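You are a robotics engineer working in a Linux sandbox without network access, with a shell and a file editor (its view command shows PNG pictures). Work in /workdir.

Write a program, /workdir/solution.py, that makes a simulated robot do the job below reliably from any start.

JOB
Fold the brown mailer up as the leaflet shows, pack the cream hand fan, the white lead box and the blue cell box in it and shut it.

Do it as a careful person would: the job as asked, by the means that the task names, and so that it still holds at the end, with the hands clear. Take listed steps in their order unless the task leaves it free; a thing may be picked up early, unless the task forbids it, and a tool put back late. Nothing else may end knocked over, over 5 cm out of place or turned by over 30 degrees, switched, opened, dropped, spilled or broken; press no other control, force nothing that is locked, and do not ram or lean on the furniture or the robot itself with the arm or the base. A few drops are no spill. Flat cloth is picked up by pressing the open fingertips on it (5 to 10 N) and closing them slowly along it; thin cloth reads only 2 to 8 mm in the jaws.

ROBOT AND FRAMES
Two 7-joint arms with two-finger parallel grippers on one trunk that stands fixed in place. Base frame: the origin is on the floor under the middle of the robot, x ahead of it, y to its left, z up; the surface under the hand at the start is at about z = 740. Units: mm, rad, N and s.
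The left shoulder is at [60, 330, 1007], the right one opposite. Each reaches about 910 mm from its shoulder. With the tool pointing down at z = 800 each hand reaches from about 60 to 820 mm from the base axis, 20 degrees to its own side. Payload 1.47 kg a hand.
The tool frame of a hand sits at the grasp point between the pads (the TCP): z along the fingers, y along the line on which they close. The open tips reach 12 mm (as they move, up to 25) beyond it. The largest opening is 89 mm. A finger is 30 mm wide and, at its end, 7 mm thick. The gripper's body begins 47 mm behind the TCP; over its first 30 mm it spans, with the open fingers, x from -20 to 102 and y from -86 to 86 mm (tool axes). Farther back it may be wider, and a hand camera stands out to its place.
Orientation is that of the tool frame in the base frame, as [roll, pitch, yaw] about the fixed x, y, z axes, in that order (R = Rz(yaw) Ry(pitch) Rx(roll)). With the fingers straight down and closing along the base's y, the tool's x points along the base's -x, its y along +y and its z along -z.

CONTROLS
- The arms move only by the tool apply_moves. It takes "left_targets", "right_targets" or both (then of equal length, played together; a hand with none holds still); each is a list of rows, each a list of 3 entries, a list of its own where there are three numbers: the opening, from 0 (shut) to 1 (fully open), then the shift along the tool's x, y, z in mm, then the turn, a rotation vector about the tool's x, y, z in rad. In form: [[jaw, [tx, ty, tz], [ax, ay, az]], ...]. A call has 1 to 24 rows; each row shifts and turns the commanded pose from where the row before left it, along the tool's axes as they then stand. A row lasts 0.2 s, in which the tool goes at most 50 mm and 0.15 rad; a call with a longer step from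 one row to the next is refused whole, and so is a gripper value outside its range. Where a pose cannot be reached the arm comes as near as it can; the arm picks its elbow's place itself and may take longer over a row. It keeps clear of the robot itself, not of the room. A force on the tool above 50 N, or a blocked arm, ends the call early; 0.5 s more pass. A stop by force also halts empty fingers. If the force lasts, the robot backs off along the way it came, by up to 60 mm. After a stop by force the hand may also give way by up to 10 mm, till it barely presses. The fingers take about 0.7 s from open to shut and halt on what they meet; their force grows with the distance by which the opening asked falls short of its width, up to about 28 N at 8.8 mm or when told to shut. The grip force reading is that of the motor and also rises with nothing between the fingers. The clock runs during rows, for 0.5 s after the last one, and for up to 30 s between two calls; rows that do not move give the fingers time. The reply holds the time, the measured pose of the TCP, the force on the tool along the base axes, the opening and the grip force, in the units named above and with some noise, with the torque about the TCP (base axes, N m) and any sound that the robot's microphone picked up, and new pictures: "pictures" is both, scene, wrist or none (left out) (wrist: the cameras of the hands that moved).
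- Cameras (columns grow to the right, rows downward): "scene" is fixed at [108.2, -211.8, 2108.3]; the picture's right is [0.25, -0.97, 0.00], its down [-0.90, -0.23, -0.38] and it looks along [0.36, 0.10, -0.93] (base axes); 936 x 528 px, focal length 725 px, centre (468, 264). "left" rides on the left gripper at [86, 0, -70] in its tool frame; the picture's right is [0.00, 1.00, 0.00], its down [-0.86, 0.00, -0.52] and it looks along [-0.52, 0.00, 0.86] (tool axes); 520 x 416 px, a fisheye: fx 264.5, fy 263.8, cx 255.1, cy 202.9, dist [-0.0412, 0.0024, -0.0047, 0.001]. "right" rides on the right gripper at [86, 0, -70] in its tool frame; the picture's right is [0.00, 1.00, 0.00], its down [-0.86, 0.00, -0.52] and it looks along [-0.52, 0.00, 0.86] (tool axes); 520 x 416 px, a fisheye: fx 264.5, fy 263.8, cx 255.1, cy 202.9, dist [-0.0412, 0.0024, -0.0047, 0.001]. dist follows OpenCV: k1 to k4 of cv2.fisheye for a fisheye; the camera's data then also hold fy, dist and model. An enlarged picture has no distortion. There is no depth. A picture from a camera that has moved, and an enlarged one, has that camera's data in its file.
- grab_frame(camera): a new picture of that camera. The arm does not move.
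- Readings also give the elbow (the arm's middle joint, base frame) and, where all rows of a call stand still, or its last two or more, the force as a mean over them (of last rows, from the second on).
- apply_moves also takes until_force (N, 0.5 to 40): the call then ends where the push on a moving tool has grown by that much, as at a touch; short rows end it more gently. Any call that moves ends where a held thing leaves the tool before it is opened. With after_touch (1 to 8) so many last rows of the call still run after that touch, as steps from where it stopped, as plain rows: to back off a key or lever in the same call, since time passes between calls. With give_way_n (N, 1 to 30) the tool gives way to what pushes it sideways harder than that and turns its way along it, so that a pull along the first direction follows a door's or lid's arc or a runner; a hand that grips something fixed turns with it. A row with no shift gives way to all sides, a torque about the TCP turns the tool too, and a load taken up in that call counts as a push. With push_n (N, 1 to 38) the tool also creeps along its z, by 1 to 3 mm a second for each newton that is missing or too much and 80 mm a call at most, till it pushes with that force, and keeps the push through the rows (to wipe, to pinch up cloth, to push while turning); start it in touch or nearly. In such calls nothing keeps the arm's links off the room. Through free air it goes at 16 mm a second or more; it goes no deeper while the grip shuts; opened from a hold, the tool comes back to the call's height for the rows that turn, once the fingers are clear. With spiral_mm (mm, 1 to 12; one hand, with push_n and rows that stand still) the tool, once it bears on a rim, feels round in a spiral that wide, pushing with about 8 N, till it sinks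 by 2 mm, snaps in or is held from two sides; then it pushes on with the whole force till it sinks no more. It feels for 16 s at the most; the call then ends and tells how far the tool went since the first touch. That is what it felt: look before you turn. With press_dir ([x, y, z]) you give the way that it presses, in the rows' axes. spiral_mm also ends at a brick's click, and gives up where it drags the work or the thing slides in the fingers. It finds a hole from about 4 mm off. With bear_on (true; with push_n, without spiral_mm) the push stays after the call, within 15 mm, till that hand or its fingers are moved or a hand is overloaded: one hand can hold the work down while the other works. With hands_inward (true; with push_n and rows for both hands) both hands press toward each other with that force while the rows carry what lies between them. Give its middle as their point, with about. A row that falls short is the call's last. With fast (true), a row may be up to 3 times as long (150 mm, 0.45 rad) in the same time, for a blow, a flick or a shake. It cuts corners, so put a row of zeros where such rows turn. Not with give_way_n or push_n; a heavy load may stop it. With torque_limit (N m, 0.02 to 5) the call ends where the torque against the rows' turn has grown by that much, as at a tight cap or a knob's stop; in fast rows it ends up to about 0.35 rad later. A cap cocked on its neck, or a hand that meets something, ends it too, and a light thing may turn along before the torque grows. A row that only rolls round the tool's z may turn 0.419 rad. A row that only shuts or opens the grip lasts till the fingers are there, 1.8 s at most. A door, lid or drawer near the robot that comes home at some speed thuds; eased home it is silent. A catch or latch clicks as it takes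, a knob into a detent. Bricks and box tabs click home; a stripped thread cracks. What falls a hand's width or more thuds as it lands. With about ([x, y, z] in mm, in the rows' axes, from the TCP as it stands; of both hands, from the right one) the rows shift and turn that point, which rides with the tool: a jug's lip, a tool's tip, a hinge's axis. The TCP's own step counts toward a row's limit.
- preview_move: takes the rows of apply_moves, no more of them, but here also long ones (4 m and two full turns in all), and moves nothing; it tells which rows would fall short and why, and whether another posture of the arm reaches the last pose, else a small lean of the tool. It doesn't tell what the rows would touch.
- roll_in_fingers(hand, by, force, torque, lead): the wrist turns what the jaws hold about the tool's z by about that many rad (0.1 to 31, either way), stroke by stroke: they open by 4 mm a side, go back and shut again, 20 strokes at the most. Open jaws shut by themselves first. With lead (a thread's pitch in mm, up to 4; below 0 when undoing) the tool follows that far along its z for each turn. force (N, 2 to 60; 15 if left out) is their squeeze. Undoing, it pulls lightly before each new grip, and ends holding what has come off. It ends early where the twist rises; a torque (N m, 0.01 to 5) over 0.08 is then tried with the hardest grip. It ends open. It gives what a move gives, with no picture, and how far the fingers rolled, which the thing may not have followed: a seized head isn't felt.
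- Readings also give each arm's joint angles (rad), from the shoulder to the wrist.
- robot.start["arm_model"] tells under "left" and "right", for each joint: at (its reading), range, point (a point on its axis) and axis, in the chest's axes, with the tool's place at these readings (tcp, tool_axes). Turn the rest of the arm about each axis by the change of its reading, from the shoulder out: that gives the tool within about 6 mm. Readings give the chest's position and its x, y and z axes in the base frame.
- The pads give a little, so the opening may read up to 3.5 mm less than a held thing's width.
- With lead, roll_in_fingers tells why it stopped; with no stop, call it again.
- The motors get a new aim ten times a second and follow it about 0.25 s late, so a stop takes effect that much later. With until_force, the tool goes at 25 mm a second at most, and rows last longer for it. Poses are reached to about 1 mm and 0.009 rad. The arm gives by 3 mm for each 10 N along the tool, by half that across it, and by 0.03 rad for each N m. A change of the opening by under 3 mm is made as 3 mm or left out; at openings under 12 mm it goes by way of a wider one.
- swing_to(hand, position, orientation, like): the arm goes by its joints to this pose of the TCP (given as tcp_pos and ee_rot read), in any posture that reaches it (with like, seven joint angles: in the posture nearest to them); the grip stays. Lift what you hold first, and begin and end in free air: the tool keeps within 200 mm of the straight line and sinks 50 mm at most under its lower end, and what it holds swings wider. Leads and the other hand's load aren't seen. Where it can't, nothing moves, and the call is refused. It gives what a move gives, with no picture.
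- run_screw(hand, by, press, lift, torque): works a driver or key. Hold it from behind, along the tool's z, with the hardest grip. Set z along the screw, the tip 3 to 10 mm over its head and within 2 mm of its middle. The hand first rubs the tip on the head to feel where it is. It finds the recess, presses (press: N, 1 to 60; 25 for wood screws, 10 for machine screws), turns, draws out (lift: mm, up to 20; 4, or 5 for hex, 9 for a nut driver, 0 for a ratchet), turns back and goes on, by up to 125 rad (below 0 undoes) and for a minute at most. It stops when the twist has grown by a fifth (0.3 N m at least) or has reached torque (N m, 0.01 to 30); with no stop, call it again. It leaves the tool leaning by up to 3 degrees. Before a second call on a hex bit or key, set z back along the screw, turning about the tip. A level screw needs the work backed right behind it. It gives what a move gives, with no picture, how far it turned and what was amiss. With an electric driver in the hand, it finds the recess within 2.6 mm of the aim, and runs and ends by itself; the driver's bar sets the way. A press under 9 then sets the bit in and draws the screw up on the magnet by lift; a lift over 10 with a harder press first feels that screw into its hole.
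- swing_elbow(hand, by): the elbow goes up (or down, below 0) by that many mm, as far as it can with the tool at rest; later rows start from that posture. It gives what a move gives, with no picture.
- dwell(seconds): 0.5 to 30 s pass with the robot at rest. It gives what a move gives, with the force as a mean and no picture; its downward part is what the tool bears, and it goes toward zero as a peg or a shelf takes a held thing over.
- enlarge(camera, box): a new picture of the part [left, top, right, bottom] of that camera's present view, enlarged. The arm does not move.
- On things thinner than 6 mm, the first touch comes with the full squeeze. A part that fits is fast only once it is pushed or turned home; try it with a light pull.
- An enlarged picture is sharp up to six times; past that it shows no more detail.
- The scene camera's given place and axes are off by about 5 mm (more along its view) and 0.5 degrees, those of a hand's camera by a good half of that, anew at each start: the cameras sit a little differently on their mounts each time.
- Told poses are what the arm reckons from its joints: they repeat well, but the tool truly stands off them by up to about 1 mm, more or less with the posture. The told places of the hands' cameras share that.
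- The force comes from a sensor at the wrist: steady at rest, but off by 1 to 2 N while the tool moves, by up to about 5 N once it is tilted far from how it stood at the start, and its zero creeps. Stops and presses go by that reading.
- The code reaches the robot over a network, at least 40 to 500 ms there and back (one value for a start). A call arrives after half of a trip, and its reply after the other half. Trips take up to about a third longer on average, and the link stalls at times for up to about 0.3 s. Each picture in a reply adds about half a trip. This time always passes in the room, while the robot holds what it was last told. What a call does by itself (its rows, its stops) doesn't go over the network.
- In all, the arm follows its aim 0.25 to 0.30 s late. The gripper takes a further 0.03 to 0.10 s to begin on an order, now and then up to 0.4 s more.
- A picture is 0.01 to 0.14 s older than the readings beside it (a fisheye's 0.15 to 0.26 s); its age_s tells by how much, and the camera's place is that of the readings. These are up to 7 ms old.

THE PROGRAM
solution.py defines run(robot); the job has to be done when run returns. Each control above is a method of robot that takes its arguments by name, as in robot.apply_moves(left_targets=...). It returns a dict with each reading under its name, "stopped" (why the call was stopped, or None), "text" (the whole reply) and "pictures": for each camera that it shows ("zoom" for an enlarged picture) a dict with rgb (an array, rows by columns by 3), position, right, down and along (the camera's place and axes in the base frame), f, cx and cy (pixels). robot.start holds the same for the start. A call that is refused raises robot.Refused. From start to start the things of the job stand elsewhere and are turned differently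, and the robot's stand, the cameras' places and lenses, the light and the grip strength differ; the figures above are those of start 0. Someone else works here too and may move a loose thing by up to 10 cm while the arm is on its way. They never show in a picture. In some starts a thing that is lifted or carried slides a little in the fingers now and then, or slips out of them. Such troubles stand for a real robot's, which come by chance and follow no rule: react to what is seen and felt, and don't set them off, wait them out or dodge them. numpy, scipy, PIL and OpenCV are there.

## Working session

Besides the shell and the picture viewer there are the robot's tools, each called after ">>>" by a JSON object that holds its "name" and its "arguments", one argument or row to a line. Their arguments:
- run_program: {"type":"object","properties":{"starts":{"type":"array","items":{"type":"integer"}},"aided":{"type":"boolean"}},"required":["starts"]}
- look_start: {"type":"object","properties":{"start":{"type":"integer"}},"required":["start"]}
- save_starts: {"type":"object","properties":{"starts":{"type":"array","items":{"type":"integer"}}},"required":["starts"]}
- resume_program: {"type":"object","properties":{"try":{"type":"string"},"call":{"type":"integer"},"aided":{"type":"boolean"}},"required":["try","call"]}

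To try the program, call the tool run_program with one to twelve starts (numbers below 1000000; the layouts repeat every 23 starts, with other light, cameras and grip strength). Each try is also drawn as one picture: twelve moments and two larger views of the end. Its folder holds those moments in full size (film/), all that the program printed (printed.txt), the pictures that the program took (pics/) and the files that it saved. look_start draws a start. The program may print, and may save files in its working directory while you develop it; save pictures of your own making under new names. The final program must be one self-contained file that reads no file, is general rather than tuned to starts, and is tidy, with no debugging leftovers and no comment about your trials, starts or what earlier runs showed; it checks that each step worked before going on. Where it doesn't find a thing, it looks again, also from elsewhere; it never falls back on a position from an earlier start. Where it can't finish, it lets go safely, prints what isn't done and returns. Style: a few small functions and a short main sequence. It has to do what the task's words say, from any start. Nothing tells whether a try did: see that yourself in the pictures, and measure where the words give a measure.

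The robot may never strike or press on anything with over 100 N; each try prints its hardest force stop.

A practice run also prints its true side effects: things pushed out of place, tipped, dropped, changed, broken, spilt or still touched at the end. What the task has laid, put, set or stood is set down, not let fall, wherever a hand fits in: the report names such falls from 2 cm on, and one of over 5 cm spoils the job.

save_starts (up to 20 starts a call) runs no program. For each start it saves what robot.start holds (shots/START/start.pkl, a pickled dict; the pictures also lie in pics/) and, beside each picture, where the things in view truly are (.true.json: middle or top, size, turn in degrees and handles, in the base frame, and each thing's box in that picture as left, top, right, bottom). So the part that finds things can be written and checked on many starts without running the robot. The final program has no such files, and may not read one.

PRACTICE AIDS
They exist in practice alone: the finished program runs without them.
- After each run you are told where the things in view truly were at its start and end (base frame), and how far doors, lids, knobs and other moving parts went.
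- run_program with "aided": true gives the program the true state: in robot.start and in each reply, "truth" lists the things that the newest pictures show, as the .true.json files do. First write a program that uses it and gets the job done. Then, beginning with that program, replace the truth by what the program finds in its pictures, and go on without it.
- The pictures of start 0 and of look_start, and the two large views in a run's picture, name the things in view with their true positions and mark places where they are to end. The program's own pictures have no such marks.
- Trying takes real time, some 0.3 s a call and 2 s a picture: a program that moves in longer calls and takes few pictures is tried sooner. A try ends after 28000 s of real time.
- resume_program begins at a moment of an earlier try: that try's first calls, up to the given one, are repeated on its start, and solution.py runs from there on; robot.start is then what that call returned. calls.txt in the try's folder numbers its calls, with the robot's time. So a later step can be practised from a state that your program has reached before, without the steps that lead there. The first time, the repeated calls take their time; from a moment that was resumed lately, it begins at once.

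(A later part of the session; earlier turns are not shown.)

```bash
cd /workdir; cat dev/p/a_core.py dev/p/b_model.py
```

```text
"""Folds the brown mailer, packs the fan and the two small boxes in it and shuts it."""
import re
from collections import namedtuple
from contextlib import suppress
from itertools import cycle

import cv2
import numpy as np
from scipy.spatial.transform import Rotation as Rot

TABLE, OPEN = 740.0, 88.8
HAND = {1: 'right', -1: 'left'}
U, V, Z = np.eye(3)


# --- Poses, as 4 x 4 matrices; s is 1 for the right side and -1 for the left ---

def unit(v):
    return np.asarray(v, float) / np.linalg.norm(v)


def cos(deg):
    return np.cos(np.radians(deg))


def sin(deg):
    return np.sin(np.radians(deg))


def pose(p=(0, 0, 0), R=np.eye(3)):
    T = np.eye(4)
    T[:3, :3], T[:3, 3] = R, p
    return T


def turned(axis, deg, about=(0, 0, 0)):
    R = cv2.Rodrigues(unit(axis) * np.radians(deg))[0]
    return pose(about - R @ about, R)


def step_between(A, B):
    """Shift and turn that take pose A to pose B, in A's axes."""
    D = np.linalg.inv(A) @ B
    return D[:3, 3], Rot.from_matrix(D[:3, :3]).as_rotvec()


def tip_reach(gap):
    """How far the fingertips stand beyond the TCP at this opening."""
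    return np.sqrt(55 ** 2 - (gap / 2 - 8.9) ** 2) - 29.8


def tips(p, lean=(0, 0), cam=V, gap=0, off=(0, 0, 0)):
    """Hand pose with the fingertips (plus off, in tool axes) at p. The hand leans by
    lean degrees toward +u and +v, and its camera stands out toward cam."""
    z = -unit([*np.tan(np.radians(lean)), 1])
    x = unit(cam - z * (cam @ z))
    R = np.column_stack([x, np.cross(z, x), z])
    return pose(p - R @ (np.array(off) + [0, 0, tip_reach(gap)]), R)


def on_table(x, y, yaw, z=0):
    return pose((x, y, TABLE + z)) @ turned(Z, yaw)


def place_of(T):
    return [T[0, 3], T[1, 3], np.degrees(np.arctan2(T[1, 0], T[0, 0]))]


def to_shoulder(s, T):
    return [60, -330 * s, 1007] - T[:3, 3]


def from_shoulder(s, T):
    return np.linalg.norm(to_shoulder(s, T)[:2])


def stretch(s, T):
    """How far the wrist has to be from the shoulder for this hand pose; a straight arm gives 649."""
    x, y, z = to_shoulder(s, T) @ T[:3, :3]
    return np.hypot(np.hypot(x, y) - 76, z + 247)


def within_reach(s, T):
    """The hand pose, tilted about its tips toward the shoulder as far as its arm needs."""
    for _ in range(25):
        if stretch(s, T) < 622:
            break
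        T = turned(np.cross(to_shoulder(s, T), T[:3, 2]), 1, (T @ pose(tip_reach(0) * Z))[:3, 3]) @ T
    return T


def apart(A, B):
    return np.linalg.norm(A[:3, 3] - B[:3, 3])


def between(A, B, share):
    shift, turn = step_between(A, B)
    return A @ pose(shift * share, Rot.from_rotvec(turn * share).as_matrix())


# --- The arms ---

class Stuck(Exception):
    """A step has not worked."""


class Rig:
    """Both arms, moved by poses in the mailer's frame, and all that is known of the scene."""

    def __init__(self, robot):
        self.robot, self.reading = robot, robot.start
        self.aim = {s: self.measured(s) for s in HAND}
        self.gap = {s: self.opening(s) for s in HAND}
        self.error = {camera: np.zeros(6) for camera in ('scene', 'left', 'right')}
        self.box, self.edge, self.fold, self.clicks = on_table(430, 0, -90), None, {}, 0
        self.items, self.packed = {}, {}

    def call(self, name, **args):
        try:
            self.reading = getattr(self.robot, name)(**args)
        except self.robot.Refused as why:
            raise Stuck(f'{name} was refused: {why}')
        self.clicks += str(self.reading.get('heard')).count('click')

    def pictures(self):
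        return sorted(self.reading['pictures'].items())

    def measured(self, s):
        r, h = self.reading, HAND[s]
        return pose(r[h + '_tcp_pos'], Rot.from_euler('xyz', r[h + '_ee_rot']).as_matrix())

    def here(self, s):
        return np.linalg.inv(self.box) @ self.aim[s]

    def opening(self, s):
        return self.reading[HAND[s] + '_finger_gap']

    def force(self, s):
        return self.box[:3, :3].T @ self.reading[HAND[s] + '_contact_force']

    def in_steps(self, paths, speed, turn):
        """The hands' paths in the base frame, cut into equally many steps of at most speed mm and turn rad."""
        paths = {s: [within_reach(s, self.box @ T) for T in (p if isinstance(p, list) else [p])] for s, p in paths.items()}
        ways = {s: [self.aim[s]] for s in paths}
        for i in range(max(map(len, paths.values()))):
            legs = {s: (ways[s][-1], p[min(i, len(p) - 1)]) for s, p in paths.items()}
            size = max(np.max(np.linalg.norm(step_between(*leg), axis=1) / [speed, turn]) for leg in legs.values())
            n = int(size + 0.999) or 1
            for s, leg in legs.items():
                ways[s] += [between(*leg, k / n) for k in range(1, n + 1)]
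        return ways

    def attempt(self, paths, gaps=None, speed=45, turn=0.14, rest=0, **options):
        """Take the hands through their lists of poses, all in step. Tells whether they got there."""
        self.gap.update(gaps or {})
        ways = {s: way + way[-1:] * rest for s, way in self.in_steps(paths, speed, turn).items()}
        last = max(map(len, ways.values())) - 1
        empty = [HAND[s] for s in HAND if self.gap[s] or self.opening(s) < 1.5]
        for first in range(0, last, 24):
            parts = {s: way[first:first + 25] for s, way in ways.items()}
            rows = {HAND[s] + '_targets': [[min(1.0, self.gap[s] / OPEN), *(x.tolist() for x in step_between(A, B))]
                                           for A, B in zip(part, part[1:])] for s, part in parts.items()}
            self.call('apply_moves', **rows, **{k: v for k, v in options.items() if k != 'pictures' or first + 24 >= last})
            off = max(apart(part[-1], self.measured(s)) for s, part in parts.items())
            short = self.reading['stopped'] or 'out of reach' in self.reading['text'] and off > 6
            for s, part in parts.items():
                self.aim[s] = self.measured(s) if short or 'push_n' in options else part[-1]
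            slipped = re.search(r'row (\d+) \((\w+) hand\): the held thing left', self.reading['stopped'] or '')
            if slipped and slipped[2] in empty:  # the fingers have only brushed something
                ways = {s: [np.linalg.inv(self.box) @ T for T in way[first + int(slipped[1]):]] for s, way in ways.items()}
                return self.attempt(ways, None, speed, turn, **options)
            if short:
                return False
        return True

    def move(self, paths, gaps=None, **options):
        if not self.attempt(paths, gaps, **options):
            raise Stuck(self.reading['stopped'] or 'an arm falls short of its aim')

    def shift(self, s, d, **options):
        self.move({s: pose(d) @ self.here(s)}, **options)

    def grip(self, s, gap):
        self.attempt({s: self.here(s)}, {s: gap})
        return self.opening(s)

    def bear(self, s, T, force, rest):
        self.attempt({s: T}, rest=rest, push_n=force, bear_on=True, press_dir=(-self.aim[s][2, :3]).tolist())

    def press(self, s, T, force=15, braced=(0, 0, 0)):
        """Bring the tips down to T and keep bearing on what lies there, braced against a coming push."""
        self.move({s: pose(4 * Z) @ T}, speed=12)
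        self.bear(s, self.here(s), force, 4)
        self.bear(s, pose((self.force(s) - braced) * [0.45, 0.45, 0]) @ self.here(s), force, 2)

    def lift(self, s, d):
        """Leave a contact; the arm's give is then gone from its reading."""
        self.shift(s, d)
        self.aim[s] = self.measured(s)

    def handy(self, s, T):
        """A pose high over the mailer, brought round the mailer and drawn in until the arm reaches it with ease."""
        x, y, yaw = place_of(self.box)
        T = on_table(x, y, np.clip(yaw, -120, -60)) @ T
        while stretch(s, T) > 600:
            T = pose(to_shoulder(s, T) * [0.02, 0.02, 0]) @ T
        return np.linalg.inv(self.box) @ T

    def raise_elbow(self, s):
        with suppress(Stuck):
            self.call('swing_elbow', hand=HAND[s], by=200)

    def unwind(self, s):
        """Bring an arm whose wrist has flipped or whose shoulder has wound up back to its usual posture."""
        joints = self.reading[HAND[s] + '_joint angles']
        if joints[5] < 0 or abs(joints[2]) > 2.2:
            with suppress(Stuck):
                self.move({s: self.handy(s, tips((s * 320, -80, 340), (s * 18, -20)))})
                self.swing(s, self.handy(s, tips((s * 320, -80, 340))))

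    def holds(self, s):
        return self.gap[s] == 0 and self.opening(s) > 12

    def let_go(self):
        """Set down what is carried, free both hands and draw them back along their fingers."""
        for s in HAND:
            self.aim[s] = self.measured(s)
            if self.holds(s):
                self.attempt({s: pose((20 - self.here(s)[2, 3]) * Z) @ self.here(s)}, speed=5, until_force=4)
            if self.gap[s] == 0 and self.opening(s) > 1.5:
                self.grip(s, self.opening(s) + 16)
        for s in sorted(HAND, key=lambda s: -self.here(s)[2, 3]):
            self.attempt({s: self.here(s) @ pose(-70 * Z)}, speed=20)

    def swing(self, s, T):
        """Go to T by the joints, into a posture with the elbow up and the wrist unwound."""
        T = self.box @ T
        aside = np.arctan2(T[1, 3] + 330 * s, T[0, 3] - 60)
        self.call('swing_to', hand=HAND[s], position=T[:3, 3].tolist(), like=[s * aside + 0.2, 0.1, -0.2, 2.1, 0, 1.0, aside],
                  orientation=Rot.from_matrix(T[:3, :3]).as_euler('xyz').tolist())
        self.aim[s] = self.measured(s)


def tried(rig, what, action):
    """Gives what the action gives; where it gets stuck, the hands let go."""
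    rig.note('==', what)  # DEV
    try:
        return action(rig)
    except Stuck as trouble:
        print(f'Trouble in trying to {what}:', trouble)
        rig.let_go()


# --- The mailer and the items ---

# The mailer's frame: u to the right, v toward the lid, z up, from the middle of the floor's underside.
HALF_U, HALF_V, CARD, WALL, FLAP_END = 118.2, 76.4, 2.8, 67.0, 259.5
PANELS = {  # parent, a point of the crease, and the outline of the flat blank's right half
    'floor': (None, None, [(0, -76.4), (118.2, -76.4), (118.2, 76.4), (0, 76.4)]),
    'front': ('floor', -HALF_V * V, [(0, -76.4), (115.1, -76.4), (115.1, -143.5), (11, -143.5), (0, -133)]),
    'back': ('floor', HALF_V * V, [(0, 76.4), (115.1, 76.4), (115.1, 144.9), (0, 144.9)]),
    'front_ear': ('front', 115.1 * U, [(115.1, -78), (186.5, -78), (186.5, -126), (162, -138.5), (115.1, -142)]),
    'back_ear': ('back', 115.1 * U, [(115.1, 78), (186.5, 78), (186.5, 126), (162, 138.5), (115.1, 142)]),
    'outer': ('floor', HALF_U * U, [(118.2, -76.4), (186.2, -76.4), (186.2, 76.4), (118.2, 76.4)]),
    'top': ('outer', 186.2 * U, [(186.2, -73), (193.1, -73), (193.1, 73), (186.2, 73)]),
    'inner': ('top', 193.1 * U, [(193.1, -73), (258, -71), (260.5, -50), (260.5, 50), (258, 71), (193.1, 73)]),
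    'lid': ('back', 144.9 * V, [(0, 144.9), (107.5, 144.9), (107.5, 294), (0, 294)]),
    'wing': ('lid', 107.5 * U, [(107.5, 147), (122, 150), (144, 170), (165.5, 207), (165.5, 266), (107.5, 287)]),
    'tuck': ('lid', 294 * V, [(0, 294), (102.5, 294), (102.5, 337), (95, 350), (82, 356), (0, 356)])}


def panel(name, s=1, **fold):
    """Pose of a panel on side s, with the named creases bent by so many degrees."""
    parent, crease, _ = PANELS[name]
    if parent is None:
        return np.eye(4)
    crease = crease * [s, 1, 1]
    bend = fold.get(name, fold.get(f'{HAND[s]}_{name}', 0))
    return panel(parent, s, **fold) @ turned((crease[1], -crease[0], 0), bend, crease + CARD / 2 * Z)


def slab(outline, low, high):
    return np.array([(x, y, z, 1.0) for x, y in outline for z in (low, high)])


def mailer_solids(place, **fold):
    return [slab(outline, 0, CARD) * [s, 1, 1, 1] @ (place @ panel(name, s, **fold)).T
            for name, (_, _, outline) in PANELS.items() for s in HAND]


def against(P, at, lean, cam=V):
    """Shut fingertips against the outer face of the panel with pose P, at a point of the flat blank."""
    T, outside = tips((P @ [*at, CARD / 2, 1])[:3], lean, cam), -P[:3, 2]
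    return pose(outside * (3 + np.abs(outside @ T[:3, :2]) @ [13, 5])) @ T



def bar(first, last, width, low, high):
    return slab([(x, y) for x in (first, last) for y in (-width / 2, width / 2)], low, high)


def disc(x, radius, low, high):
    return slab([(x + radius * cos(a), radius * sin(a)) for a in range(0, 360, 15)], low, high)


# Hand, colours, convex solids, grip (along the item, width, height of the tips) and place in the mailer (u, v, turn).
Item = namedtuple('Item', 'hand colours solids along width height berth')
ITEMS = {
    'cream hand fan': Item(-1, ['pale'], [np.vstack([disc(49.5, 47, 3, 8), disc(49.5, 35, 0, 41)]),
                                          np.vstack([bar(-93, 10, 36, 2, 8), bar(-76, 10, 36, 8, 28)])],
                           -18, 36, 8, (-9, 9, 210)),
    'white lead box': Item(1, ['pale'], [bar(-37, 37, 30, 0, 20)], 0, 30, 11, (48, -46, 0)),
    'blue cell box': Item(1, ['blue', 'pale'], [bar(-37, 37, 22, 0, 22)], 13, 22, 12, (52, -3, 18))}


def item_solids(name, place):
    return [corners @ place.T for corners in ITEMS[name].solids]
```

```bash
cd /workdir; cat dev/p/d_see.py dev/p/e_find.py
```

```text
# --- Matching solids to pictures ---

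GROUND = ['table', 'floor']


def balanced(rgb):
    """A picture with its tint and brightness set so that the table's green is the same in any light."""
    r, g, b = np.float32(rgb).transpose(2, 0, 1)
    green = (r < 0.75 * g - 3) & (b < 1.1 * g) & (g > 30)
    cast, level = (np.median(b[green] / g[green]) / 0.87, np.median(g[green])) if green.mean() > 0.02 else (1, 100)
    return np.float32(np.dstack([r * cast ** 0.6, g, b / cast]) * 100 / level)


def colours(rgb):
    """Masks of the colours of the scene."""
    r, g, b = cv2.GaussianBlur(rgb, (0, 0), 0.8).transpose(2, 0, 1)
    blue = (b > 1.15 * g + 4) & (b + r > 1.95 * g)
    ground = (r < 0.84 * g - 3) & (b + r < 1.9 * g)
    card = (r > 1.07 * g) & (g > 1.22 * b + 2) & (r < 1.6 * g) & (g < 1.8 * b)
    return {'table': ground & (b < 1.08 * g), 'floor': ground & (b > 1.12 * g), 'card': card, 'blue': blue,
            'pale': (r > 0.88 * g) & (r < 1.25 * g) & (r > 110) & ~card & ~blue}


def camera_pose(picture, error):
    """The told place of a camera, put right by its mounting error (mm and degrees along its own axes)."""
    told = pose(picture['position'], np.column_stack([picture[k] for k in ('right', 'down', 'along')]))
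    return told @ pose(error[:3], cv2.Rodrigues(np.radians(error[3:]))[0])


def pixels(picture, rays):
    """The columns and rows at which a picture shows rays in its camera's axes."""
    x, y, z = np.moveaxis(rays, -1, 0)
    scale = 1 / np.maximum(z, 1e-6)
    if picture.get('model') == 'fisheye':
        out = np.hypot(x, y) + 1e-9
        angle = np.minimum(np.arctan2(out, z), 1.4)
        scale = angle * np.polyval([*picture['dist'][::-1], 1], angle ** 2) / out
    fx, fy = picture['f'], picture.get('fy', picture['f'])
    return np.clip([picture['cx'] + fx * scale * x, picture['cy'] + fy * scale * y], -9, 9999)


def sample(picture, rays):
    """The colours that a picture shows along rays in its camera's axes; black where it shows nothing of use."""
    rgb = balanced(picture['rgb'])
    if picture.get('model') == 'fisheye':
        rgb[int(picture['cy'] + 0.5 * picture['fy']):] = 0  # the gripper's body
    return cv2.remap(rgb, *np.float32(pixels(picture, rays)), cv2.INTER_LINEAR)


def painted_out(picture, error, solids):
    """A picture in which these pale solids look like card."""
    mask, T = np.zeros(picture['rgb'].shape[:2], np.uint8), np.linalg.inv(camera_pose(picture, error))
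    for corners in solids:
        cv2.fillConvexPoly(mask, cv2.convexHull(np.int32(pixels(picture, corners @ T[:3].T).T)), 1)
    mask = cv2.dilate(mask, np.ones((7, 7))) & ~colours(balanced(picture['rgb']))['blue']
    return {**picture, 'rgb': np.where(mask[..., None], [135, 104, 69], picture['rgb'])}


def plan_view(picture, error, frame, reach, step):
    """Colour masks of a square in the plane of a frame; rows go along its y and columns along its x."""
    x, y = np.meshgrid(*[np.arange(-reach, reach + 1, step)] * 2)
    T = np.linalg.inv(camera_pose(picture, error)) @ frame
    return colours(sample(picture, np.dstack([x, y]) @ T[:3, :2].T + T[:3, 3]))


class Outline:
    """Where a picture shows a colour, and where the background, round the given solids; free of distortion."""
    SIZE = 560

    def __init__(self, picture, error, solids, colour, background):
        corners = np.vstack(solids) @ np.linalg.inv(camera_pose(picture, error)).T
        ahead = (corners.min(0) + corners.max(0))[:3] / 2
        radius = np.linalg.norm(corners[:, :3] - ahead, axis=1).max() + 40
        self.picture, self.f = picture, self.SIZE / 2 * np.linalg.norm(ahead) / radius
        self.turn = pose(R=Rot.align_vectors([unit(ahead)], [Z])[0].as_matrix())
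        x, y = (np.indices([self.SIZE] * 2)[::-1] - self.SIZE / 2) / self.f
        masks = colours(sample(picture, np.dstack([x, y, np.ones_like(x)]) @ self.turn[:3, :3].T))
        self.rgb = np.uint8(np.clip(sample(picture, np.dstack([x, y, np.ones_like(x)]) @ self.turn[:3, :3].T), 0, 255))  # DEV
        fore, back = (cv2.GaussianBlur(np.any([masks[c] for c in names], 0).astype(np.float32), (0, 0), 1 + self.f / picture['f'])
                      for names in (colour, background))
        self.known = np.uint8(fore + back > 0.6) * 255
        self.shown = self.shrunk(np.uint8(fore > back) * 255)

    def shrunk(self, mask):
        return cv2.resize(mask & self.known, None, fx=0.25, fy=0.25, interpolation=cv2.INTER_AREA).astype(np.float32) / 255

    def drawn(self, solids, error):
        T, mask = np.linalg.inv(camera_pose(self.picture, error) @ self.turn), np.zeros_like(self.known)
        for corners in solids:
            p = corners @ T.T
            at = 16 * (self.f * p[:, :2] / np.maximum(p[:, 2:3], 10) + self.SIZE / 2)
            cv2.fillConvexPoly(mask, cv2.convexHull(np.int32(at)), 255, shift=4)
        return mask


def fit(pictures, colour, background, model, unknowns):
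    """Tune the unknowns (each a first guess, its spread and a small step) from coarse to fine, until the solids that
    model makes of them match the pictures. Gives the values, the share of the area that misses and the share in view."""
    def masks(x):
        solids, errors = model(x)
        return [o.drawn(solids, errors[camera]) for o, (camera, _) in zip(outlines, pictures)]

    def misses(x, blur):
        return np.concatenate([cv2.GaussianBlur(o.shrunk(m) - o.shown, (0, 0), blur).ravel() for o, m in zip(outlines, masks(x))])

    guess, spread, step = np.array(unknowns, float).T
    x, stiff, (solids, errors) = guess.copy(), np.diag(0.05 / spread ** 2), model(guess)
    outlines = [Outline(picture, errors[camera], solids, colour, background) for camera, picture in pictures]
    for blur in (7, 3, 1.2):
        for _ in range(10):
            J = np.array([(misses(x + d, blur) - misses(x - d, blur)) / (2 * d.sum()) for d in np.diag(step)])
            change = np.linalg.solve(J @ J.T + stiff, stiff @ (guess - x) - J @ misses(x, blur))
            size = np.abs(change / step).max() / blur
            x += change / max(1, size / 3)
            if size < 0.08:
                break
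    whole = masks(x)
    seen = [o.shrunk(m) for o, m in zip(outlines, whole)]
    fit.last = outlines, seen  # DEV
    wrong = sum((np.abs(m - o.shown) * cv2.dilate(m, np.ones((13, 13)))).sum() for o, m in zip(outlines, seen))
    return x, (wrong + 1) / (np.sum(seen) + 1), np.sum(seen) / (np.count_nonzero(whole) / 16 + 1)


def lying(T, turn_step):
    """The unknowns of a thing that lies on the table near T."""
    return list(zip(place_of(T), (50, 50, 30), (1.5, 1.5, turn_step)))


# --- Finding and measuring ---

def lookout(s):
    return tips((s * 240, -40, 300), (s * 18, -28))


def outer_lookout(s):
    return tips((s * 190, 20, 300), (s * 8, 0), s * U)


def inner_lookout(s):
    return tips((s * 270, 40, 190), (s * 25, 0), 0.3 * V - s * U)


def view_from(rig, where, pictures='wrist'):
    """Raise both hands, take them to these lookouts, or as near as they come, and give the pictures."""
    low = {s: pose((s * 30, -20, 260 - rig.here(s)[2, 3])) @ rig.here(s) for s in HAND if rig.here(s)[2, 3] < 200}
    if low:
        rig.attempt(low)
    for s in HAND:
        rig.unwind(s)
    rig.attempt({s: rig.handy(s, where(s)) for s in HAND})
    for s in HAND:
        rig.raise_elbow(s)
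    rig.attempt({s: rig.here(s) for s in HAND}, {s: OPEN for s in HAND}, pictures=pictures)
    return rig.pictures()


def votes(rig, pictures, frame, reach, step, plus, minus):
    """A plan of the table in which the pictures vote for the colours plus and against the colours minus."""
    plans = [plan_view(picture, rig.error[camera], frame, reach, step) for camera, picture in pictures]
    return np.sign(sum(np.float32(np.any([m[c] for c in plus], 0)) - np.any([m[c] for c in minus], 0) for m in plans))


def footprint(solids, reach, step):
    mask = np.zeros([2 * reach // step + 1] * 2, np.uint8)
    for corners in solids:
        cv2.fillConvexPoly(mask, cv2.convexHull(np.int32((corners[:, :2] + reach) / step + 0.5)), 1)
    return mask


def search_blank(rig, pictures):
    """Slide and turn the flat blank's shape over a plan of the table."""
    plan, best = votes(rig, pictures, on_table(500, 0, 0), 900, 6, ['card'], GROUND), []
    for yaw in range(-180, 180, 4):
        shape = np.float32(footprint(mailer_solids(turned(Z, yaw)), 420, 6))
        rimmed = 1.3 * shape - 0.3 * cv2.dilate(shape, np.ones((15, 15)))
        _, score, _, (x, y) = cv2.minMaxLoc(cv2.filter2D(plan, -1, rimmed, borderType=cv2.BORDER_CONSTANT))
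        best.append((score / shape.sum(), 500 + 6 * x - 900, 6 * y - 900, yaw))
    score, *place = max(best)
    return on_table(*place) if score > 0.4 else None


def calibrate(rig, pictures):
    """Fit the flat blank's place and the hand cameras' mounting errors to pictures taken from several sides."""
    def model(x):
        return mailer_solids(on_table(*x[:3])), {'left': x[3:9], 'right': x[9:]}
    x, miss, _ = fit(pictures, ['card'], GROUND, model, lying(rig.box, 0.5) + ([(0, 3, 2)] * 3 + [(0, 0.3, 0.3)] * 3) * 2)
    rig.note('calibrate', miss, x[3:])  # DEV
    rig.box = on_table(*x[:3])
    rig.error.update(model(x)[1])
    return miss < 0.03


def find_edge(rig, pictures):
    """The table's front edge, as a frame with x along it and y onto the table."""
    frame, best = rig.box @ pose(-100 * V), []
    plan = votes(rig, pictures, frame, 450, 2, ['table'], ['floor'])
    points, sign = 2.0 * np.argwhere(plan)[:, ::-1] - 450, plan[plan != 0]
    for yaw in np.arange(-50, 50, 0.25):
        profile = np.bincount(np.int32(points @ [-sin(yaw), cos(yaw)] + 700.5), sign, 1400)
        rise = np.convolve(profile, np.r_[np.linspace(0, 1, 12), 0, np.linspace(-1, 0, 12)], 'same')
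        best.append((rise.max(), yaw, rise.argmax() - 700))
    score, yaw, offset = max(best)
    rig.note('edge score', score)  # DEV
    return frame @ turned(Z, yaw) @ pose(offset * V) if score > 200 else None


def measure(rig, pictures, expected, worst=0.04):
    """Fit the mailer's place and the named creases, from their expected and their former angles. Tells whether it fits."""
    def model(x):
        return mailer_solids(on_table(*x[:3]), **{**rig.fold, **dict(zip(expected, x[3:]))}), rig.error
    place, fits = rig.box, []
    for angles in [expected.values(), [rig.fold.get(name, 0) for name in expected]] * 2:
        x, miss, seen = fit(pictures, ['card'], GROUND, model, lying(place, 0.5) + [(deg, 20, 2) for deg in angles])
        rig.compare(x, expected, miss, seen)  # DEV
        place = on_table(*x[:3])
        fits.append((miss if seen > 0.3 else 1, x.tolist()))
        if min(fits)[0] < (0.04 if len(fits) > 1 else 0.015):
            break
    miss, x = min(fits)
    if miss < worst:
        rig.box = on_table(*x[:3])
        rig.fold.update(zip(expected, x[3:]))
    return miss < worst


def look(rig, **expected):
    """Measure the mailer from the lookouts: the named creases, and those that can still swing."""
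    loose = ['lid'] if rig.fold.get('left_outer', 0) > 80 else ['lid', 'front', 'back']
    expected = {**{name: rig.fold.get(name, 0) for name in loose}, **expected}
    for where, worst in ((lookout, 0.04), (outer_lookout, 0.05), (lookout, 0.08)):
        if measure(rig, view_from(rig, where), expected, worst):
            return
    raise Stuck('the mailer does not look as it should')


def sight(rig, name, picture, guess):
    """Fit an item to one picture. Gives its place, the share of it that misses and the share in view."""
    own = ITEMS[name].colours
    x, miss, seen = fit([picture], own, [c for c in (*GROUND, 'card', 'blue') if c not in own],
                        lambda x: (item_solids(name, on_table(*x)), rig.error), lying(guess, 1.5))
    rig.note('sight', name, picture[0], x, miss, seen)  # DEV
    return on_table(*x), miss, seen


def blobs(rig, name, camera, picture, middle):
    """First guesses at an item round this middle: patches of its colour and size that the table or the card surrounds."""
    item, plan = ITEMS[name], plan_view(picture, rig.error[camera], on_table(*middle, 0, 12), 750, 3)
    area, mask = footprint(item.solids, 120, 3).sum(), np.uint8(np.any([plan[c] for c in item.colours], 0))
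    mask = cv2.morphologyEx(cv2.morphologyEx(mask, cv2.MORPH_CLOSE, np.ones((3, 3))), cv2.MORPH_OPEN, np.ones((4, 4)))
    for blob in cv2.findContours(mask, cv2.RETR_EXTERNAL, cv2.CHAIN_APPROX_NONE)[0]:
        (x, y), (w, h), yaw = cv2.minAreaRect(blob)
        if 0.5 < cv2.contourArea(blob) / area < 2.5 and max(w, h) < 3.3 * np.sqrt(area):
            inside, near = (cv2.drawContours(np.zeros_like(mask), [blob], 0, 1, width) > 0 for width in (-1, 12))
            blue = plan['blue'][inside].mean() > 0.15
            if blue == ('blue' in item.colours) and (plan['table'] | plan['card'])[near & ~inside].mean() > 0.4:
                for flip in (0, 180)[:len(item.solids)]:
                    yield on_table(*middle + [3 * x - 750, 3 * y - 750], yaw + 90 * (h > w) + flip)


def search_item(rig, name, pictures, within):
    """Take the best fit of the item on the table, near enough to where it last lay. Tells whether there is one."""
    last, fits = rig.items.get(name, rig.box), []
    packed = [corners for other, berth in rig.packed.items() for corners in item_solids(other, rig.box @ berth)]
    for camera, picture in pictures:
        picture = painted_out(picture, rig.error[camera], packed)
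        for guess in blobs(rig, name, camera, picture, last[:2, 3]):
            taken = any(apart(guess, place) < 45 for other, place in rig.items.items() if other != name)
            if apart(guess, last) < within and 0 < step_between(rig.edge, guess)[0][1] < 540 and not taken:
                place, miss, seen = sight(rig, name, (camera, picture), guess)
                if miss < 0.25 and seen > 0.6:
                    fits.append((miss + (1 - seen) / 2 + apart(guess, last) / 2000 + 0.1 * (camera == 'scene'), place))
    if fits:
        rig.items[name] = min(fits, key=lambda found: found[0])[1]
    return bool(fits)


def find_item(rig, name, pictures=()):
    """Search the pictures at hand, and then new ones from the lookouts and from over both sides of the table."""
    def aside(v):
        return lambda s: tips((s * 380, v, 280), (0, -15))

    for where in (None, lookout, aside(-80), aside(120), outer_lookout):
        if search_item(rig, name, view_from(rig, where, 'both') if where else pictures, 650):
            return
    raise Stuck(f'the {name} is not to be seen')


def shows(rig, name, place):
    """Whether the picture just taken has the item's own colour over enough of this place."""
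    (camera, picture), solids, own = rig.pictures()[0], item_solids(name, place), ITEMS[name].colours[:1]
    view = Outline(picture, rig.error[camera], solids, own, [c for c in (*GROUND, 'card', 'blue', 'pale') if c not in own])
    wanted = view.shrunk(view.drawn(solids, rig.error[camera]))
    rig.note('shows', (wanted * view.shown).sum() / (wanted.sum() + 1), wanted.sum())  # DEV
    return (wanted * view.shown).sum() > 0.45 * wanted.sum()


def survey(rig):
    """Find the blank, the table's edge and the items. Gives the pictures that were taken."""
    blank = search_blank(rig, rig.pictures())
    for s in sorted(HAND, key=lambda s: s * rig.aim[s][1, 3]):
        rig.swing(s, tips((s * 260, 0, 300), cam=s * U))
    for _ in range(3):
        if blank is not None:
            rig.box = blank
            pictures = [p for where in (outer_lookout, inner_lookout, lookout) for p in view_from(rig, where, 'both')][::-1]
            close = [p for p in pictures if p[0] != 'scene']
            rig.edge = find_edge(rig, close) if calibrate(rig, close) else None
            if rig.edge is not None:
                for name in ITEMS:
                    find_item(rig, name, pictures)
                return pictures
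        blank = search_blank(rig, view_from(rig, lookout, 'both'))
    raise Stuck("the flat mailer or the table's edge is not to be seen")
```

```bash
cd /workdir; cat dev/p/m_fold.py dev/p/x_main.py dev/p/y_dev.py; cat dev/z_exp_side.py
```

```text
# --- Folding the walls ---

def slant(rig):
    """By how many degrees the table is turned to the left from standing square in front of the robot."""
    return place_of(rig.edge)[2] + 90


def far_side(rig):
    """The arm from which a slanting table is turned away, or 0."""
    return int(np.sign(slant(rig)) * (abs(slant(rig)) > 12))


def leading_side(rig):
    """The hand for the work that is far back on the table."""
    return -far_side(rig) or 1


def lifting_side(rig):
    """The far arm, or the side on which the front wall lies nearer to the table's edge."""
    return far_side(rig) or (1 if rig.box[:3, 0] @ rig.edge[:3, 1] < np.clip(rig.box[1, 3] / 1000, -0.06, 0.06) else -1)


def overhang(rig):
    """How far the blank may stand out past the table's edge: less where the robot's stand is close to it."""
    return np.interp(rig.edge[:3, 3] @ rig.edge[:3, 1], [210, 260], [10, 18])


def overhanging(rig):
    """Where the blank has to lie for a finger to get under the end of its front wall, past the table's
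    edge and at an easy distance from the lifting arm's shoulder."""
    s, (x, _, yaw) = lifting_side(rig), place_of(np.linalg.inv(rig.edge) @ rig.box)
    x = step_between(rig.edge, working_spot(rig, True))[0][0] if far_side(rig) else x
    depth = (HALF_V + WALL) * cos(yaw) - s * 98 * sin(yaw) - overhang(rig) - 15 * abs(sin(yaw))
    places = [rig.edge @ pose((x + aside, depth, 0)) @ turned(Z, yaw) for aside in sorted(range(-300, 301, 2), key=abs)]
    return min(places, key=lambda T: max(abs(from_shoulder(s, T @ pose((s * 98, -205, 0))) - 472), 107))


def working_spot(rig, flat):
    """The place within easy reach of both arms; while the lid lies flat, nearer to the table's edge and more in line with it."""
    along, inward = rig.edge[:3, :2].T
    edge = rig.edge[:3, 3] @ inward
    middle = inward * np.clip(450, edge + 95, edge + (175 if flat else 270)) + along * 240 * along[0]
    return on_table(*middle[:2], slant(rig) * 0.55 * flat - 90)


def drag_to_edge(rig):
    """Slide the flat blank under the fingertips until its front wall overhangs the table."""
    for _ in range(8):
        s, way = -lifting_side(rig), step_between(rig.box, overhanging(rig))[0]
        if abs(rig.edge[:3, 1] @ rig.box[:3, :3] @ way) < overhang(rig) / 4 and np.linalg.norm(way) < 15:
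            return
        touch = tips((0, 60, CARD), gap=OPEN)
        rig.move({s: pose(25 * Z) @ touch}, {s: OPEN})
        rig.press(s, touch, 6)
        rig.note('drag', way)  # DEV
        rig.attempt({s: pose(unit(way) * min(1.4 * np.linalg.norm(way) + 2, 160)) @ rig.here(s)}, speed=5, push_n=6)
        rig.lift(s, 40 * Z)
        look(rig)
    raise Stuck("the blank does not slide to the table's edge")


def fold_front_wall(rig):
    """One finger of the open hand dips past the table's edge, feels for the wall, lifts it and creases it down over the floor."""
    def at(deg, deeper=0):
        tip_on = deg > 72
        p = panel('front', front=deg) @ [s * 98, -HALF_V - WALL + 10 * tip_on + deeper, 0, 1]
        return tips(p[:3], (0, -18), -s * U, OPEN, (0, -s * OPEN / 2, 0 if tip_on else -10))
    drag_to_edge(rig)
    s = lifting_side(rig)
    holder, beyond = tips((-s * 25, 52, CARD + 6), (-s * 25, 0), -s * U, OPEN), at(0, -4)
    rig.move({s: pose(70 * Z) @ beyond @ pose(-25 * Z), -s: pose(30 * Z) @ holder}, {s: OPEN, -s: OPEN})
    rig.press(-s, holder, 20, 2 * V)
    rig.move({s: beyond @ pose(-25 * Z)})
    rig.attempt({s: beyond}, speed=5, until_force=5)
    if apart(rig.here(s), beyond) > 8:
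        raise Stuck('the finger does not get down past the front wall')
    rig.attempt({s: at(0, 12)}, speed=1.5, until_force=3)
    felt = np.clip(rig.here(s)[1, 3] - at(0)[1, 3], -2, 4)
    rig.note('felt', felt)  # DEV
    rig.move({s: [at(deg, np.interp(deg, [20, 45], [felt + 4.5, 1])) for deg in (2, *range(5, 41, 5))]}, speed=8)
    rig.move({s: [at(deg) for deg in range(48, 121, 8)]}, speed=12)
    rig.move({s: [at(deg) for deg in range(124, 153, 4)]}, rest=2)
    rig.move({s: [at(deg) for deg in range(132, 59, -20)] + [pose(60 * Z) @ at(60)]})
    rig.lift(-s, 110 * Z)


def pinch_front_wall(rig, s, u=60, lean=18):
    grasp = tips((s * u, -HALF_V, 42), (s * lean, 0), s * U)
    rig.move({s: pose((0, -14, 60)) @ grasp}, {s: 70}, rest=1)
    rig.move({s: [pose(-10 * V) @ grasp, grasp]}, speed=25)
    if not 1 < rig.grip(s, 0) < 7:
        raise Stuck('the front wall is not between the fingers')
    return grasp


def slide(rig, s, place):
    """Slide the mailer to a place by its front wall. The hand keeps its grip."""
    grasp = pinch_front_wall(rig, s)
    rig.box = place
    paths = {s: [pose(Z) @ grasp, grasp], -s: rig.handy(-s, lookout(-s))}
    if not rig.attempt(paths, speed=25, turn=0.07, rest=2, pictures='wrist'):
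        rig.box = on_table(*place_of(rig.aim[s] @ np.linalg.inv(grasp)))
        raise Stuck('the mailer does not slide all the way')
    free, rig.fold['front'] = rig.fold['front'], 90
    measure(rig, rig.pictures(), {name: rig.fold[name] for name in ('back', 'lid')})
    rig.fold['front'] = free
    return rig.here(s)


def move_mailer(rig, s, place):
    slide(rig, s, place)
    rig.grip(s, 50)
    rig.lift(s, 90 * Z)
    look(rig, back=90)


def centre(rig, s):
    spot = working_spot(rig, False)
    shift, turn = step_between(rig.box, spot)
    if np.linalg.norm(shift) > 30 or abs(turn[2]) > 0.15:
        move_mailer(rig, s, spot)


def behind_lid(s, deg, u, r, lean):
    """Shut fingertips against the outside of the back wall or lid, which stand at deg, r from the floor's crease."""
    back = np.interp(deg, [110, 165], [15, 6])
    return tips((s * u, HALF_V + r * cos(deg) + back * sin(deg), r * sin(deg) - back * cos(deg)), (s * lean[0], lean[1]))


def under_wing(s, deg):
    return behind_lid(s, deg, 123, 155, (np.interp(deg, [35, 95], [78, 50]), np.interp(deg, [35, 95], [-20, 30])))


def set_down(rig, s, grasp, finger, **options):
    """Hand -s lowers the tipped mailer onto the fingers of hand s. Gives how far its wall has slid in the grip."""
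    rig.attempt({-s: grasp, s: finger}, speed=4, until_force=12)
    rig.move({s: finger}, **options)
    rig.note('slid', rig.here(-s)[2, 3] - grasp[2, 3] + rig.force(-s)[2] / 4)  # DEV
    return rig.here(-s)[2, 3] - grasp[2, 3]


def raise_lid(rig, s):
    """The other hand slides the blank to the working spot by its front wall and tips it up, so that
    hand s gets under the lid's wing and can raise the lid and the back wall together."""
    grasp, under = slide(rig, -s, working_spot(rig, True)), under_wing(s, 32)
    rig.move({-s: turned(V, -s * 23, -s * FLAP_END * U) @ grasp, s: pose((s * 117, -90, 130)) @ under}, {s: 0}, speed=30)
    rig.move({s: [pose((s * 97, 0, 60)) @ under, pose((s * 67, 0, 6)) @ under]})
    rig.move({s: pose(-s * 16 * U) @ under}, speed=20)
    set_down(rig, s, grasp, under)
    rig.grip(-s, 60)
    holder = tips((-s * 25, -5, CARD + 4), (-s * 20, -14), -s * U)
    rig.shift(-s, 80 * Z)
    rig.move({-s: [pose(120 * Z) @ holder, pose(50 * Z) @ holder]}, {-s: 0})
    rig.press(-s, holder)
    rig.move({s: [under_wing(s, deg) for deg in range(35, 96, 10)]}, speed=20, rest=1)
    rig.move({s: [under_wing(s, deg) for deg in range(85, 34, -10)]}, speed=30)
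    rig.lift(-s, 110 * Z)


def fold_back_wall(rig, s):
    """Crease the back wall down over the floor, so that it stays upright when it has sprung back."""
    raise_lid(rig, s)
    holder = tips((-s * 166, -10, CARD + 7), (-s * 36, 0), V - s * U)
    rig.move({-s: [pose((-s * 20, 0, 100)) @ holder, pose(20 * Z) @ holder]})
    rig.press(-s, holder, 20, -3 * V)
    over = [behind_lid(s, 97, 30, 120, (38, 32)), behind_lid(s, 100, -30, 80, (30, 26))]
    over += [behind_lid(s, deg, -40, 54, (22, np.interp(deg, [104, 140], [22, 0]))) for deg in range(106, 171, 8)]
    rig.move({s: [under_wing(s, deg) for deg in range(45, 96, 10)] + over[:3]}, speed=20)
    rig.move({s: over[3:]}, speed=5, rest=2)
    rig.call('dwell', seconds=7)
    rig.move({s: over[-2:1:-2] + [behind_lid(s, 82, 0, 80, (25, 24)), behind_lid(s, 76, 230, 110, (28, 15))]}, speed=30)
    rig.lift(-s, (-s * 30, 0, 110))


def fold_ears(rig, s):
    """Walk the shut fingertips round each ear's hinge until it lies close to its wall.
    The other hand holds the floor down, and its body keeps the lid from tipping forward."""
    def back(deg):
        at = s * (115 + np.interp(deg, [-60, 0, 90], [52, 63, 50])), 114
        lean = s * 34, np.interp(deg, [-60, 0, 120, 165], [4, -4, -14, -26])
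        return against(panel('back_ear', s, back=87, back_ear=deg), at, lean, s * U)

    def front(deg):
        ear = panel('front_ear', s, front=max(68, rig.fold['front'] - 5), front_ear=deg)
        return against(ear, (s * 167, -105), (s * 15, 0), s * U)

    holder = tips((-s * 65, 14, CARD), cam=-s * U)
    rig.move({-s: [pose((-s * 150, -20, 120)) @ holder, pose((-s * 40, -50, 100)) @ holder, pose((0, -25, 40)) @ holder],
              s: [pose((s * 100, -120, 60)) @ back(-75), pose((s * 80, 30, 40)) @ back(-75)]}, {s: 0, -s: 0})
    rig.press(-s, holder, 18)
    rig.move({s: pose((0, 30, 40)) @ back(-75)})
    for ear, first, last, clearance in ((back, -75, 166, 0), (front, -45, 160, 12)):
        start = pose(-clearance * V) @ ear(first)
        rig.move({s: pose((105 - start[2, 3]) * Z) @ start}, rest=1)
        rig.move({s: start}, speed=25)
        rig.move({s: [ear(deg) for deg in [*range(first, last, 15), last]]}, speed=15, rest=1)
        rig.move({s: [ear(135), ear(105), ear(70), pose((s * 50, 0, 70)) @ ear(60)]})
    rig.lift(-s, (-s * 40, -50, 100))


def straighten_back(rig, s):
    """Push the lid from behind until the back wall stands nearly upright: its ears then
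    lie under the side walls' tops, and the lid's wings are still clear of the rising flaps."""
    way = [behind_lid(s, 70, 230, 110, (28, 15)), behind_lid(s, 72, 60, 110, (28, 24))]
    rig.move({s: way}, {s: 0})
    rig.move({s: behind_lid(s, 86, 60, 110, (28, 24))}, speed=8, rest=1)
    rig.move({s: way[::-1]})


def fold_side(rig, s):
    """Raise the side flap, roll its inner wall over the ears and push its tabs along the floor to their slots."""
    def under(deg):
        spin, lean = np.interp(deg, [50, 90], [0, 90]), np.interp(deg, [40, 90], [62, 25])
        return against(panel('outer', s, outer=deg), (s * 228, -10), (s * lean, 0), cos(spin) * V + s * sin(spin) * U)

    def over(deg):
        wall = panel('inner', s, outer=90, top=min(deg, 95), inner=max(deg - 95, 0))
        u, lean = np.interp(deg, [0, 90, 120, 150], [228, 233, 236, 247]), np.interp(deg, [0, 60, 150], [25, 15, -12])
        return against(wall, (s * u, -10), (s * lean, 0), s * U)

    start = tips((s * 216, -10, 66), (s * 62, 0))
    grasp = pinch_front_wall(rig, -s, 38, 25)
    if rig.fold['back'] < 88:
        straighten_back(rig, s)
    rig.move({s: pose((s * 90, 0, 70)) @ start}, {s: 0})
    pivot = HALF_U if rig.fold.get(HAND[-s] + '_outer', 0) > 45 else FLAP_END
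    rig.move({-s: turned(V, -s * np.degrees(np.arcsin(112 / (pivot + 228))), -s * pivot * U) @ grasp}, speed=30)
    rig.move({s: [pose((s * 60, 0, 5)) @ start, start]}, speed=25)
    if set_down(rig, s, grasp, under(42), pictures='wrist') * (pivot + 228) / (pivot - 38) > 24:
        raise Stuck('the mailer has slid in the fingers')
    rig.note('flap', votes(rig, rig.pictures(), rig.box @ pose(s * 226 * U), 24, 2, ['card'], GROUND).mean())  # DEV
    if votes(rig, rig.pictures(), rig.box @ pose(s * 226 * U), 24, 2, ['card'], GROUND).mean() > 0.3:
        raise Stuck('the side flap is not on the fingers')
    rig.bear(-s, rig.here(-s), 15, 3)
    rig.snap()  # DEV
    rig.move({s: [under(deg) for deg in range(50, 91, 10)]}, speed=15)
    rig.snap()  # DEV
    low = tips((s * 75, -10, 9), (-s * 14, 0), s * U)
    rig.move({s: [over(deg) for deg in range(15, 156, 10)] + [low]}, speed=12, until_force=22)
    rig.snap()  # DEV
    rig.attempt({s: low}, rest=20, push_n=27, press_dir=(low[:3, :3].T @ unit([s, 0, 0.15])).tolist())
    rig.lift(s, -s * 40 * U)
    rig.move({s: [tips((s * 84, -10, 90), cam=s * U), tips((s * 170, -10, 140), cam=s * U)]}, speed=25)
    rig.grip(-s, 50)
    rig.lift(-s, 90 * Z)


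def seat_tabs(rig, s):
    """Press on top of the doubled side wall, which sends its tabs down into their slots."""
    seat = tips((s * 114, -10, 72), cam=s * U)
    rig.move({s: [pose((s * 20, 0, 70)) @ seat, pose(10 * Z) @ seat]}, {s: 0})
    rig.attempt({s: pose(-12 * Z) @ seat}, speed=3, until_force=15)
    rig.move({s: pose((s * 60, 0, 70)) @ seat})


# --- The job ---

def fold(rig, what, action, **ranges):
    """Do a folding step until each named crease (lowest angle, first guess, highest angle) stands within its range."""
    for _ in range(7):
        tried(rig, what, action)
        look(rig, **{name: usual for name, (_, usual, _) in ranges.items()})
        if all(low <= rig.fold[name] <= high for name, (low, _, high) in ranges.items()):
            return
    raise Stuck(f'could not {what}')


def on_side(s, **creases):
    return {f'{HAND[s]}_{name}': value for name, value in creases.items()}


def turn_ears(rig, s):
    """Turn a side's ears in, unless they are out of the rising flap's way already."""
    ears = on_side(s, front_ear=(66, 83, 130), back_ear=(66, 83, 130))
    if any(rig.fold.get(name, 0) < low for name, (low, _, _) in ears.items()):
        fold(rig, f'turn the {HAND[s]} ears in', lambda rig: fold_ears(rig, s), **ears)


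def lock_side(rig, s):
    """Fold a side wall and seat it, until both of its tabs have been heard to click home."""
    def roll_in(rig):
        if rig.fold.get(HAND[s] + '_outer', 0) < 25:
            turn_ears(rig, s)
        fold_side(rig, s)

    clicks, hidden = rig.clicks, (-180, 90, 180)
    ranges = on_side(s, outer=(80, 90, 100), top=hidden, inner=hidden, front_ear=hidden, back_ear=hidden)
    for _ in range(3):
        fold(rig, f'fold the {HAND[s]} side', roll_in, **ranges)
        seat_tabs(rig, s)
        if rig.clicks >= clicks + 2:
            return rig.fold.update(dict.fromkeys(ranges, 90))
    raise Stuck(f'the {HAND[s]} tabs do not click home')


def prepare(rig):
    pictures = survey(rig)
    clear_space(rig, pictures, [rig.box, overhanging(rig), working_spot(rig, True), working_spot(rig, False)])
    look(rig)


def raise_walls(rig):
    sides = cycle(s for s in HAND if s != far_side(rig))
    ears = {f'{side}_back_ear': (-80, -38, 30) for side in HAND.values()}
    fold(rig, 'raise the front wall', fold_front_wall, front=(58, 75, 100))
    fold(rig, 'raise the back wall', lambda rig: fold_back_wall(rig, next(sides)), back=(80, 97, 110), **ears)


def turn_ears_in(rig):
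    centre(rig, -1)
    for s in HAND:
        turn_ears(rig, s)


def lock_sides(rig):
    for s in HAND:
        lock_side(rig, s)
    rig.fold.update(front=89, back=90, lid=0)


def pack_items(rig):
    for name in ITEMS:
        pack(rig, name)


def bend_lid_flaps(rig):
    centre(rig, 1)
    look(rig, left_wing=0, right_wing=0, lid=0)
    fold(rig, 'bend the wings in', fold_wings, left_wing=(45, 58, 110), right_wing=(45, 58, 110))
    fold(rig, 'bend the tuck flap in', fold_tuck, left_wing=(87, 97, 125), right_wing=(87, 97, 125),
         tuck=(45, 60, 100), lid=(-15, 0, 15))


def shut_lid(rig):
    fold(rig, 'lead the tuck flap in', lead_flap_in, lid=(70, 78, 100), tuck=(76, 95, 150))
    for _ in range(3):
        level = press_lid(rig)
        look(rig, lid=80)
        if level and rig.fold['lid'] > 81:
            return
    raise Stuck('the lid does not stay down')


def run(robot):
    rig, steps = Rig(robot), [prepare, raise_walls, turn_ears_in, lock_sides, pack_items, bend_lid_flaps, shut_lid]
    try:
        while steps:
            steps[0](rig)
            steps.pop(0)
    except Stuck as trouble:
        print(f'Stopped: {trouble}. Not done:', ', '.join(step.__name__.replace('_', ' ') for step in steps))
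        with suppress(Stuck):
            rig.let_go()

np.set_printoptions(precision=1, suppress=True, linewidth=200)
import pickle, zlib, os, sys, time
REPLAY = None
SNAP = ()
class Tape:
    """records replies; plays the first ones back when a try is resumed"""
    def __init__(s, robot):
        s.refused = []; s.robot = robot; s.Refused = robot.Refused; s.log = [('start', s.pack(robot.start))]; s.old = []; s.start = robot.start
        if REPLAY and not globals().get('MOCK'):
            s.old = pickle.load(open(f'/workdir/runs/{REPLAY[0]}/tape.pkl', 'rb'))[:REPLAY[1] + 1]
            s.log = s.old[:1]; s.start = s.unpack(s.old[0][1])
    def pack(s, r): return None if globals().get('MOCK') else zlib.compress(pickle.dumps(dict(r)), 1)
    def unpack(s, b): return pickle.loads(zlib.decompress(b))
    def live(s): return len(s.log) >= len(s.old)
    def __getattr__(s, name):
        def f(**a):
            if not s.live():
                n, b = s.old[len(s.log)]; assert n == name, (len(s.log), n, name)
                s.log.append((n, b)); return s.unpack(b)
            try: r = getattr(s.robot, name)(**a)
            except s.Refused as e: s.refused.append((len(s.log), name, str(e))); raise
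            s.log.append((name, s.pack(r))); return r
        return f
    def save(s):
        if not globals().get('MOCK'): pickle.dump(s.log, open('tape.pkl', 'wb'))
def short(k): return ''.join(w[0] for w in k.replace('_', ' ').split())
class DevRig(Rig):
    def __init__(self, robot):
        super().__init__(Tape(robot)); self.truth = {}; self.take(self.reading); self.lines = []; self.sc = self.reading['pictures']['scene']; DevRig.me = self
    def take(self, r):
        self.last = {x['name']: x for x in r.get('truth', []) or []}
        for k, x in self.last.items():
            if k in ITEMS and k in self.truth and np.linalg.norm(np.subtract(x['centre'], self.truth[k]['centre'])) > 3:
                self.note('   moved', k, (np.linalg.inv(self.box) @ [*x['centre'], 1])[:3], 'yaw', x['yaw'] - place_of(self.box)[2], 'tilt', x['tilt'])
        self.truth.update(self.last)
    def note(self, *a):
        self.lines.append(' '.join(f'{x:.3g}' if isinstance(x, (float, np.floating)) else str(x) for x in a))
    def call(self, name, **a):
        try: super().call(name, **a)
        except Stuck as e: self.note('!! refused', str(e)[:150]); raise
        r = self.reading; f = sys._getframe(1)
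        while f.f_code.co_name in ('attempt', 'move', 'shift', 'grip', 'bear', 'press', 'lift', 'swing'): f = f.f_back
        hands = [s for s in (-1, 1) if HAND[s] + '_targets' in a or name != 'apply_moves']
        odd = [(r['stopped'] or '').replace('as much as was asked', 'asked.')[:90]] + [l for l in r['text'].split('\n') if 'out of reach' in l] + [str(r.get('heard') or '')]
        if f.f_code.co_name != 'raise_elbow': self.note(len(self.robot.log) - 1, f"t{r['time']:.0f} {f.f_code.co_name}:{f.f_lineno}", *(f"{HAND[s][0]}{np.int32((np.linalg.inv(self.box) @ self.measured(s) @ [0, 0, tip_reach(self.opening(s)), 1])[:3].round())} F{np.int32(self.force(s).round())} g{self.opening(s):.0f}" for s in hands), *('!! ' + x for x in odd if x))
        if r.get('truth'): self.take(r)
        if f.f_code.co_name in SNAP and self.robot.live(): self.snap()
    def state(self):
        m = self.last.get('brown mailer'); d = ''
        if m: d = f"d={np.array(place_of(np.linalg.inv(self.box) @ on_table(*m['centre'][:2], m['yaw'])))} t{m['tilt']}"
        return d + ' ' + ' '.join(f"{short(k[13:])}={x['now']:.0f}" for k, x in sorted(self.last.items()) if 'now' in x and abs(x['now']) > 2.5)
    def snap(self, half=260):
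        if not self.truth or not self.robot.live() or globals().get('MOCK'): return
        c = self.sc; d = self.box[:3, 3] + self.box[:3, 1] * 40 + [0, 0, 60] - c['position']; z = d @ c['along']
        u = c['cx'] + c['f'] * (d @ c['right']) / z; v = c['cy'] + c['f'] * (d @ c['down']) / z; r = half * c['f'] / z
        self.take(self.robot.robot.enlarge(camera='scene', box=[int(b) for b in (max(0, u - r * 1.3), max(0, v - r), min(936, u + r * 1.3), min(528, v + r))]))
        self.note('   snap', self.state())
    def compare(self, x, names, miss, seen):
        old, self.box = self.box, on_table(*x[:3])
        self.note('LOOK', np.array(x[:3]), 'moved', np.array(place_of(np.linalg.inv(old) @ self.box)), f'miss {miss:.3f} seen {seen:.2f}', *(f'{short(k)}={v:.0f}' for k, v in zip(names, x[3:])), '| true', self.state())
        self.box = old
Rig, plain_run = DevRig, run
def run(robot):
    t = time.time()
    try: plain_run(robot)
    finally:
        me = DevRig.me; me.robot.save()
        if not globals().get('MOCK'): open('log.txt', 'w').write('\n'.join(me.lines) + '\n')
        print([l for l in me.lines if l.startswith('==')][-1:], f'{time.time() - t:.0f}s real')
def run(robot):
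    print(robot.start['text'])
    robot.start['pictures'] = robot.grab_frame(camera='scene')['pictures']
    rig = Rig(robot); s = 1
    rig.truth = {'x': 1}
    grasp = tips((-38, -HALF_V, 42), (-25, 0), -U)
    tip = turned(V, -s * np.degrees(np.arcsin(112 / (FLAP_END + 228))), -s * FLAP_END * U) @ grasp
    rig.box = on_table(*place_of(rig.measured(-1) @ np.linalg.inv(tip)))
    rig.gap = {1: 0, -1: 0}
    def under(deg):
        spin, lean = np.interp(deg, [50, 90], [0, 90]), np.interp(deg, [40, 90], [62, 25])
        return against(panel('outer', s, outer=deg), (s * 228, -10), (s * lean, 0), cos(spin) * V + s * sin(spin) * U)
    def snap():
        rig.snap()
        for k in ('brown mailer', 'brown mailer right inner wall'):
            if k in rig.last: rig.note(k, (np.linalg.inv(rig.box) @ [*rig.last[k]['centre'], 1])[:3])
    start = tips((s * 216, -10, 66), (s * 62, 0))
    try:
        rig.note(np.array(place_of(rig.box)), rig.here(1)[:3, 3]); snap()
        rig.move({s: [pose((s * 60, 0, 5)) @ start, start]}, speed=25, pictures='both'); snap()
        set_down(rig, s, grasp, under(42)); snap()
        rig.bear(-s, rig.here(-s), 15, 3); snap()
        for deg in range(50, 91, 10):
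            rig.move({s: under(deg)}, speed=15); snap()
    finally:
        open('log.txt', 'w').write('\n'.join(rig.lines) + '\n')
```

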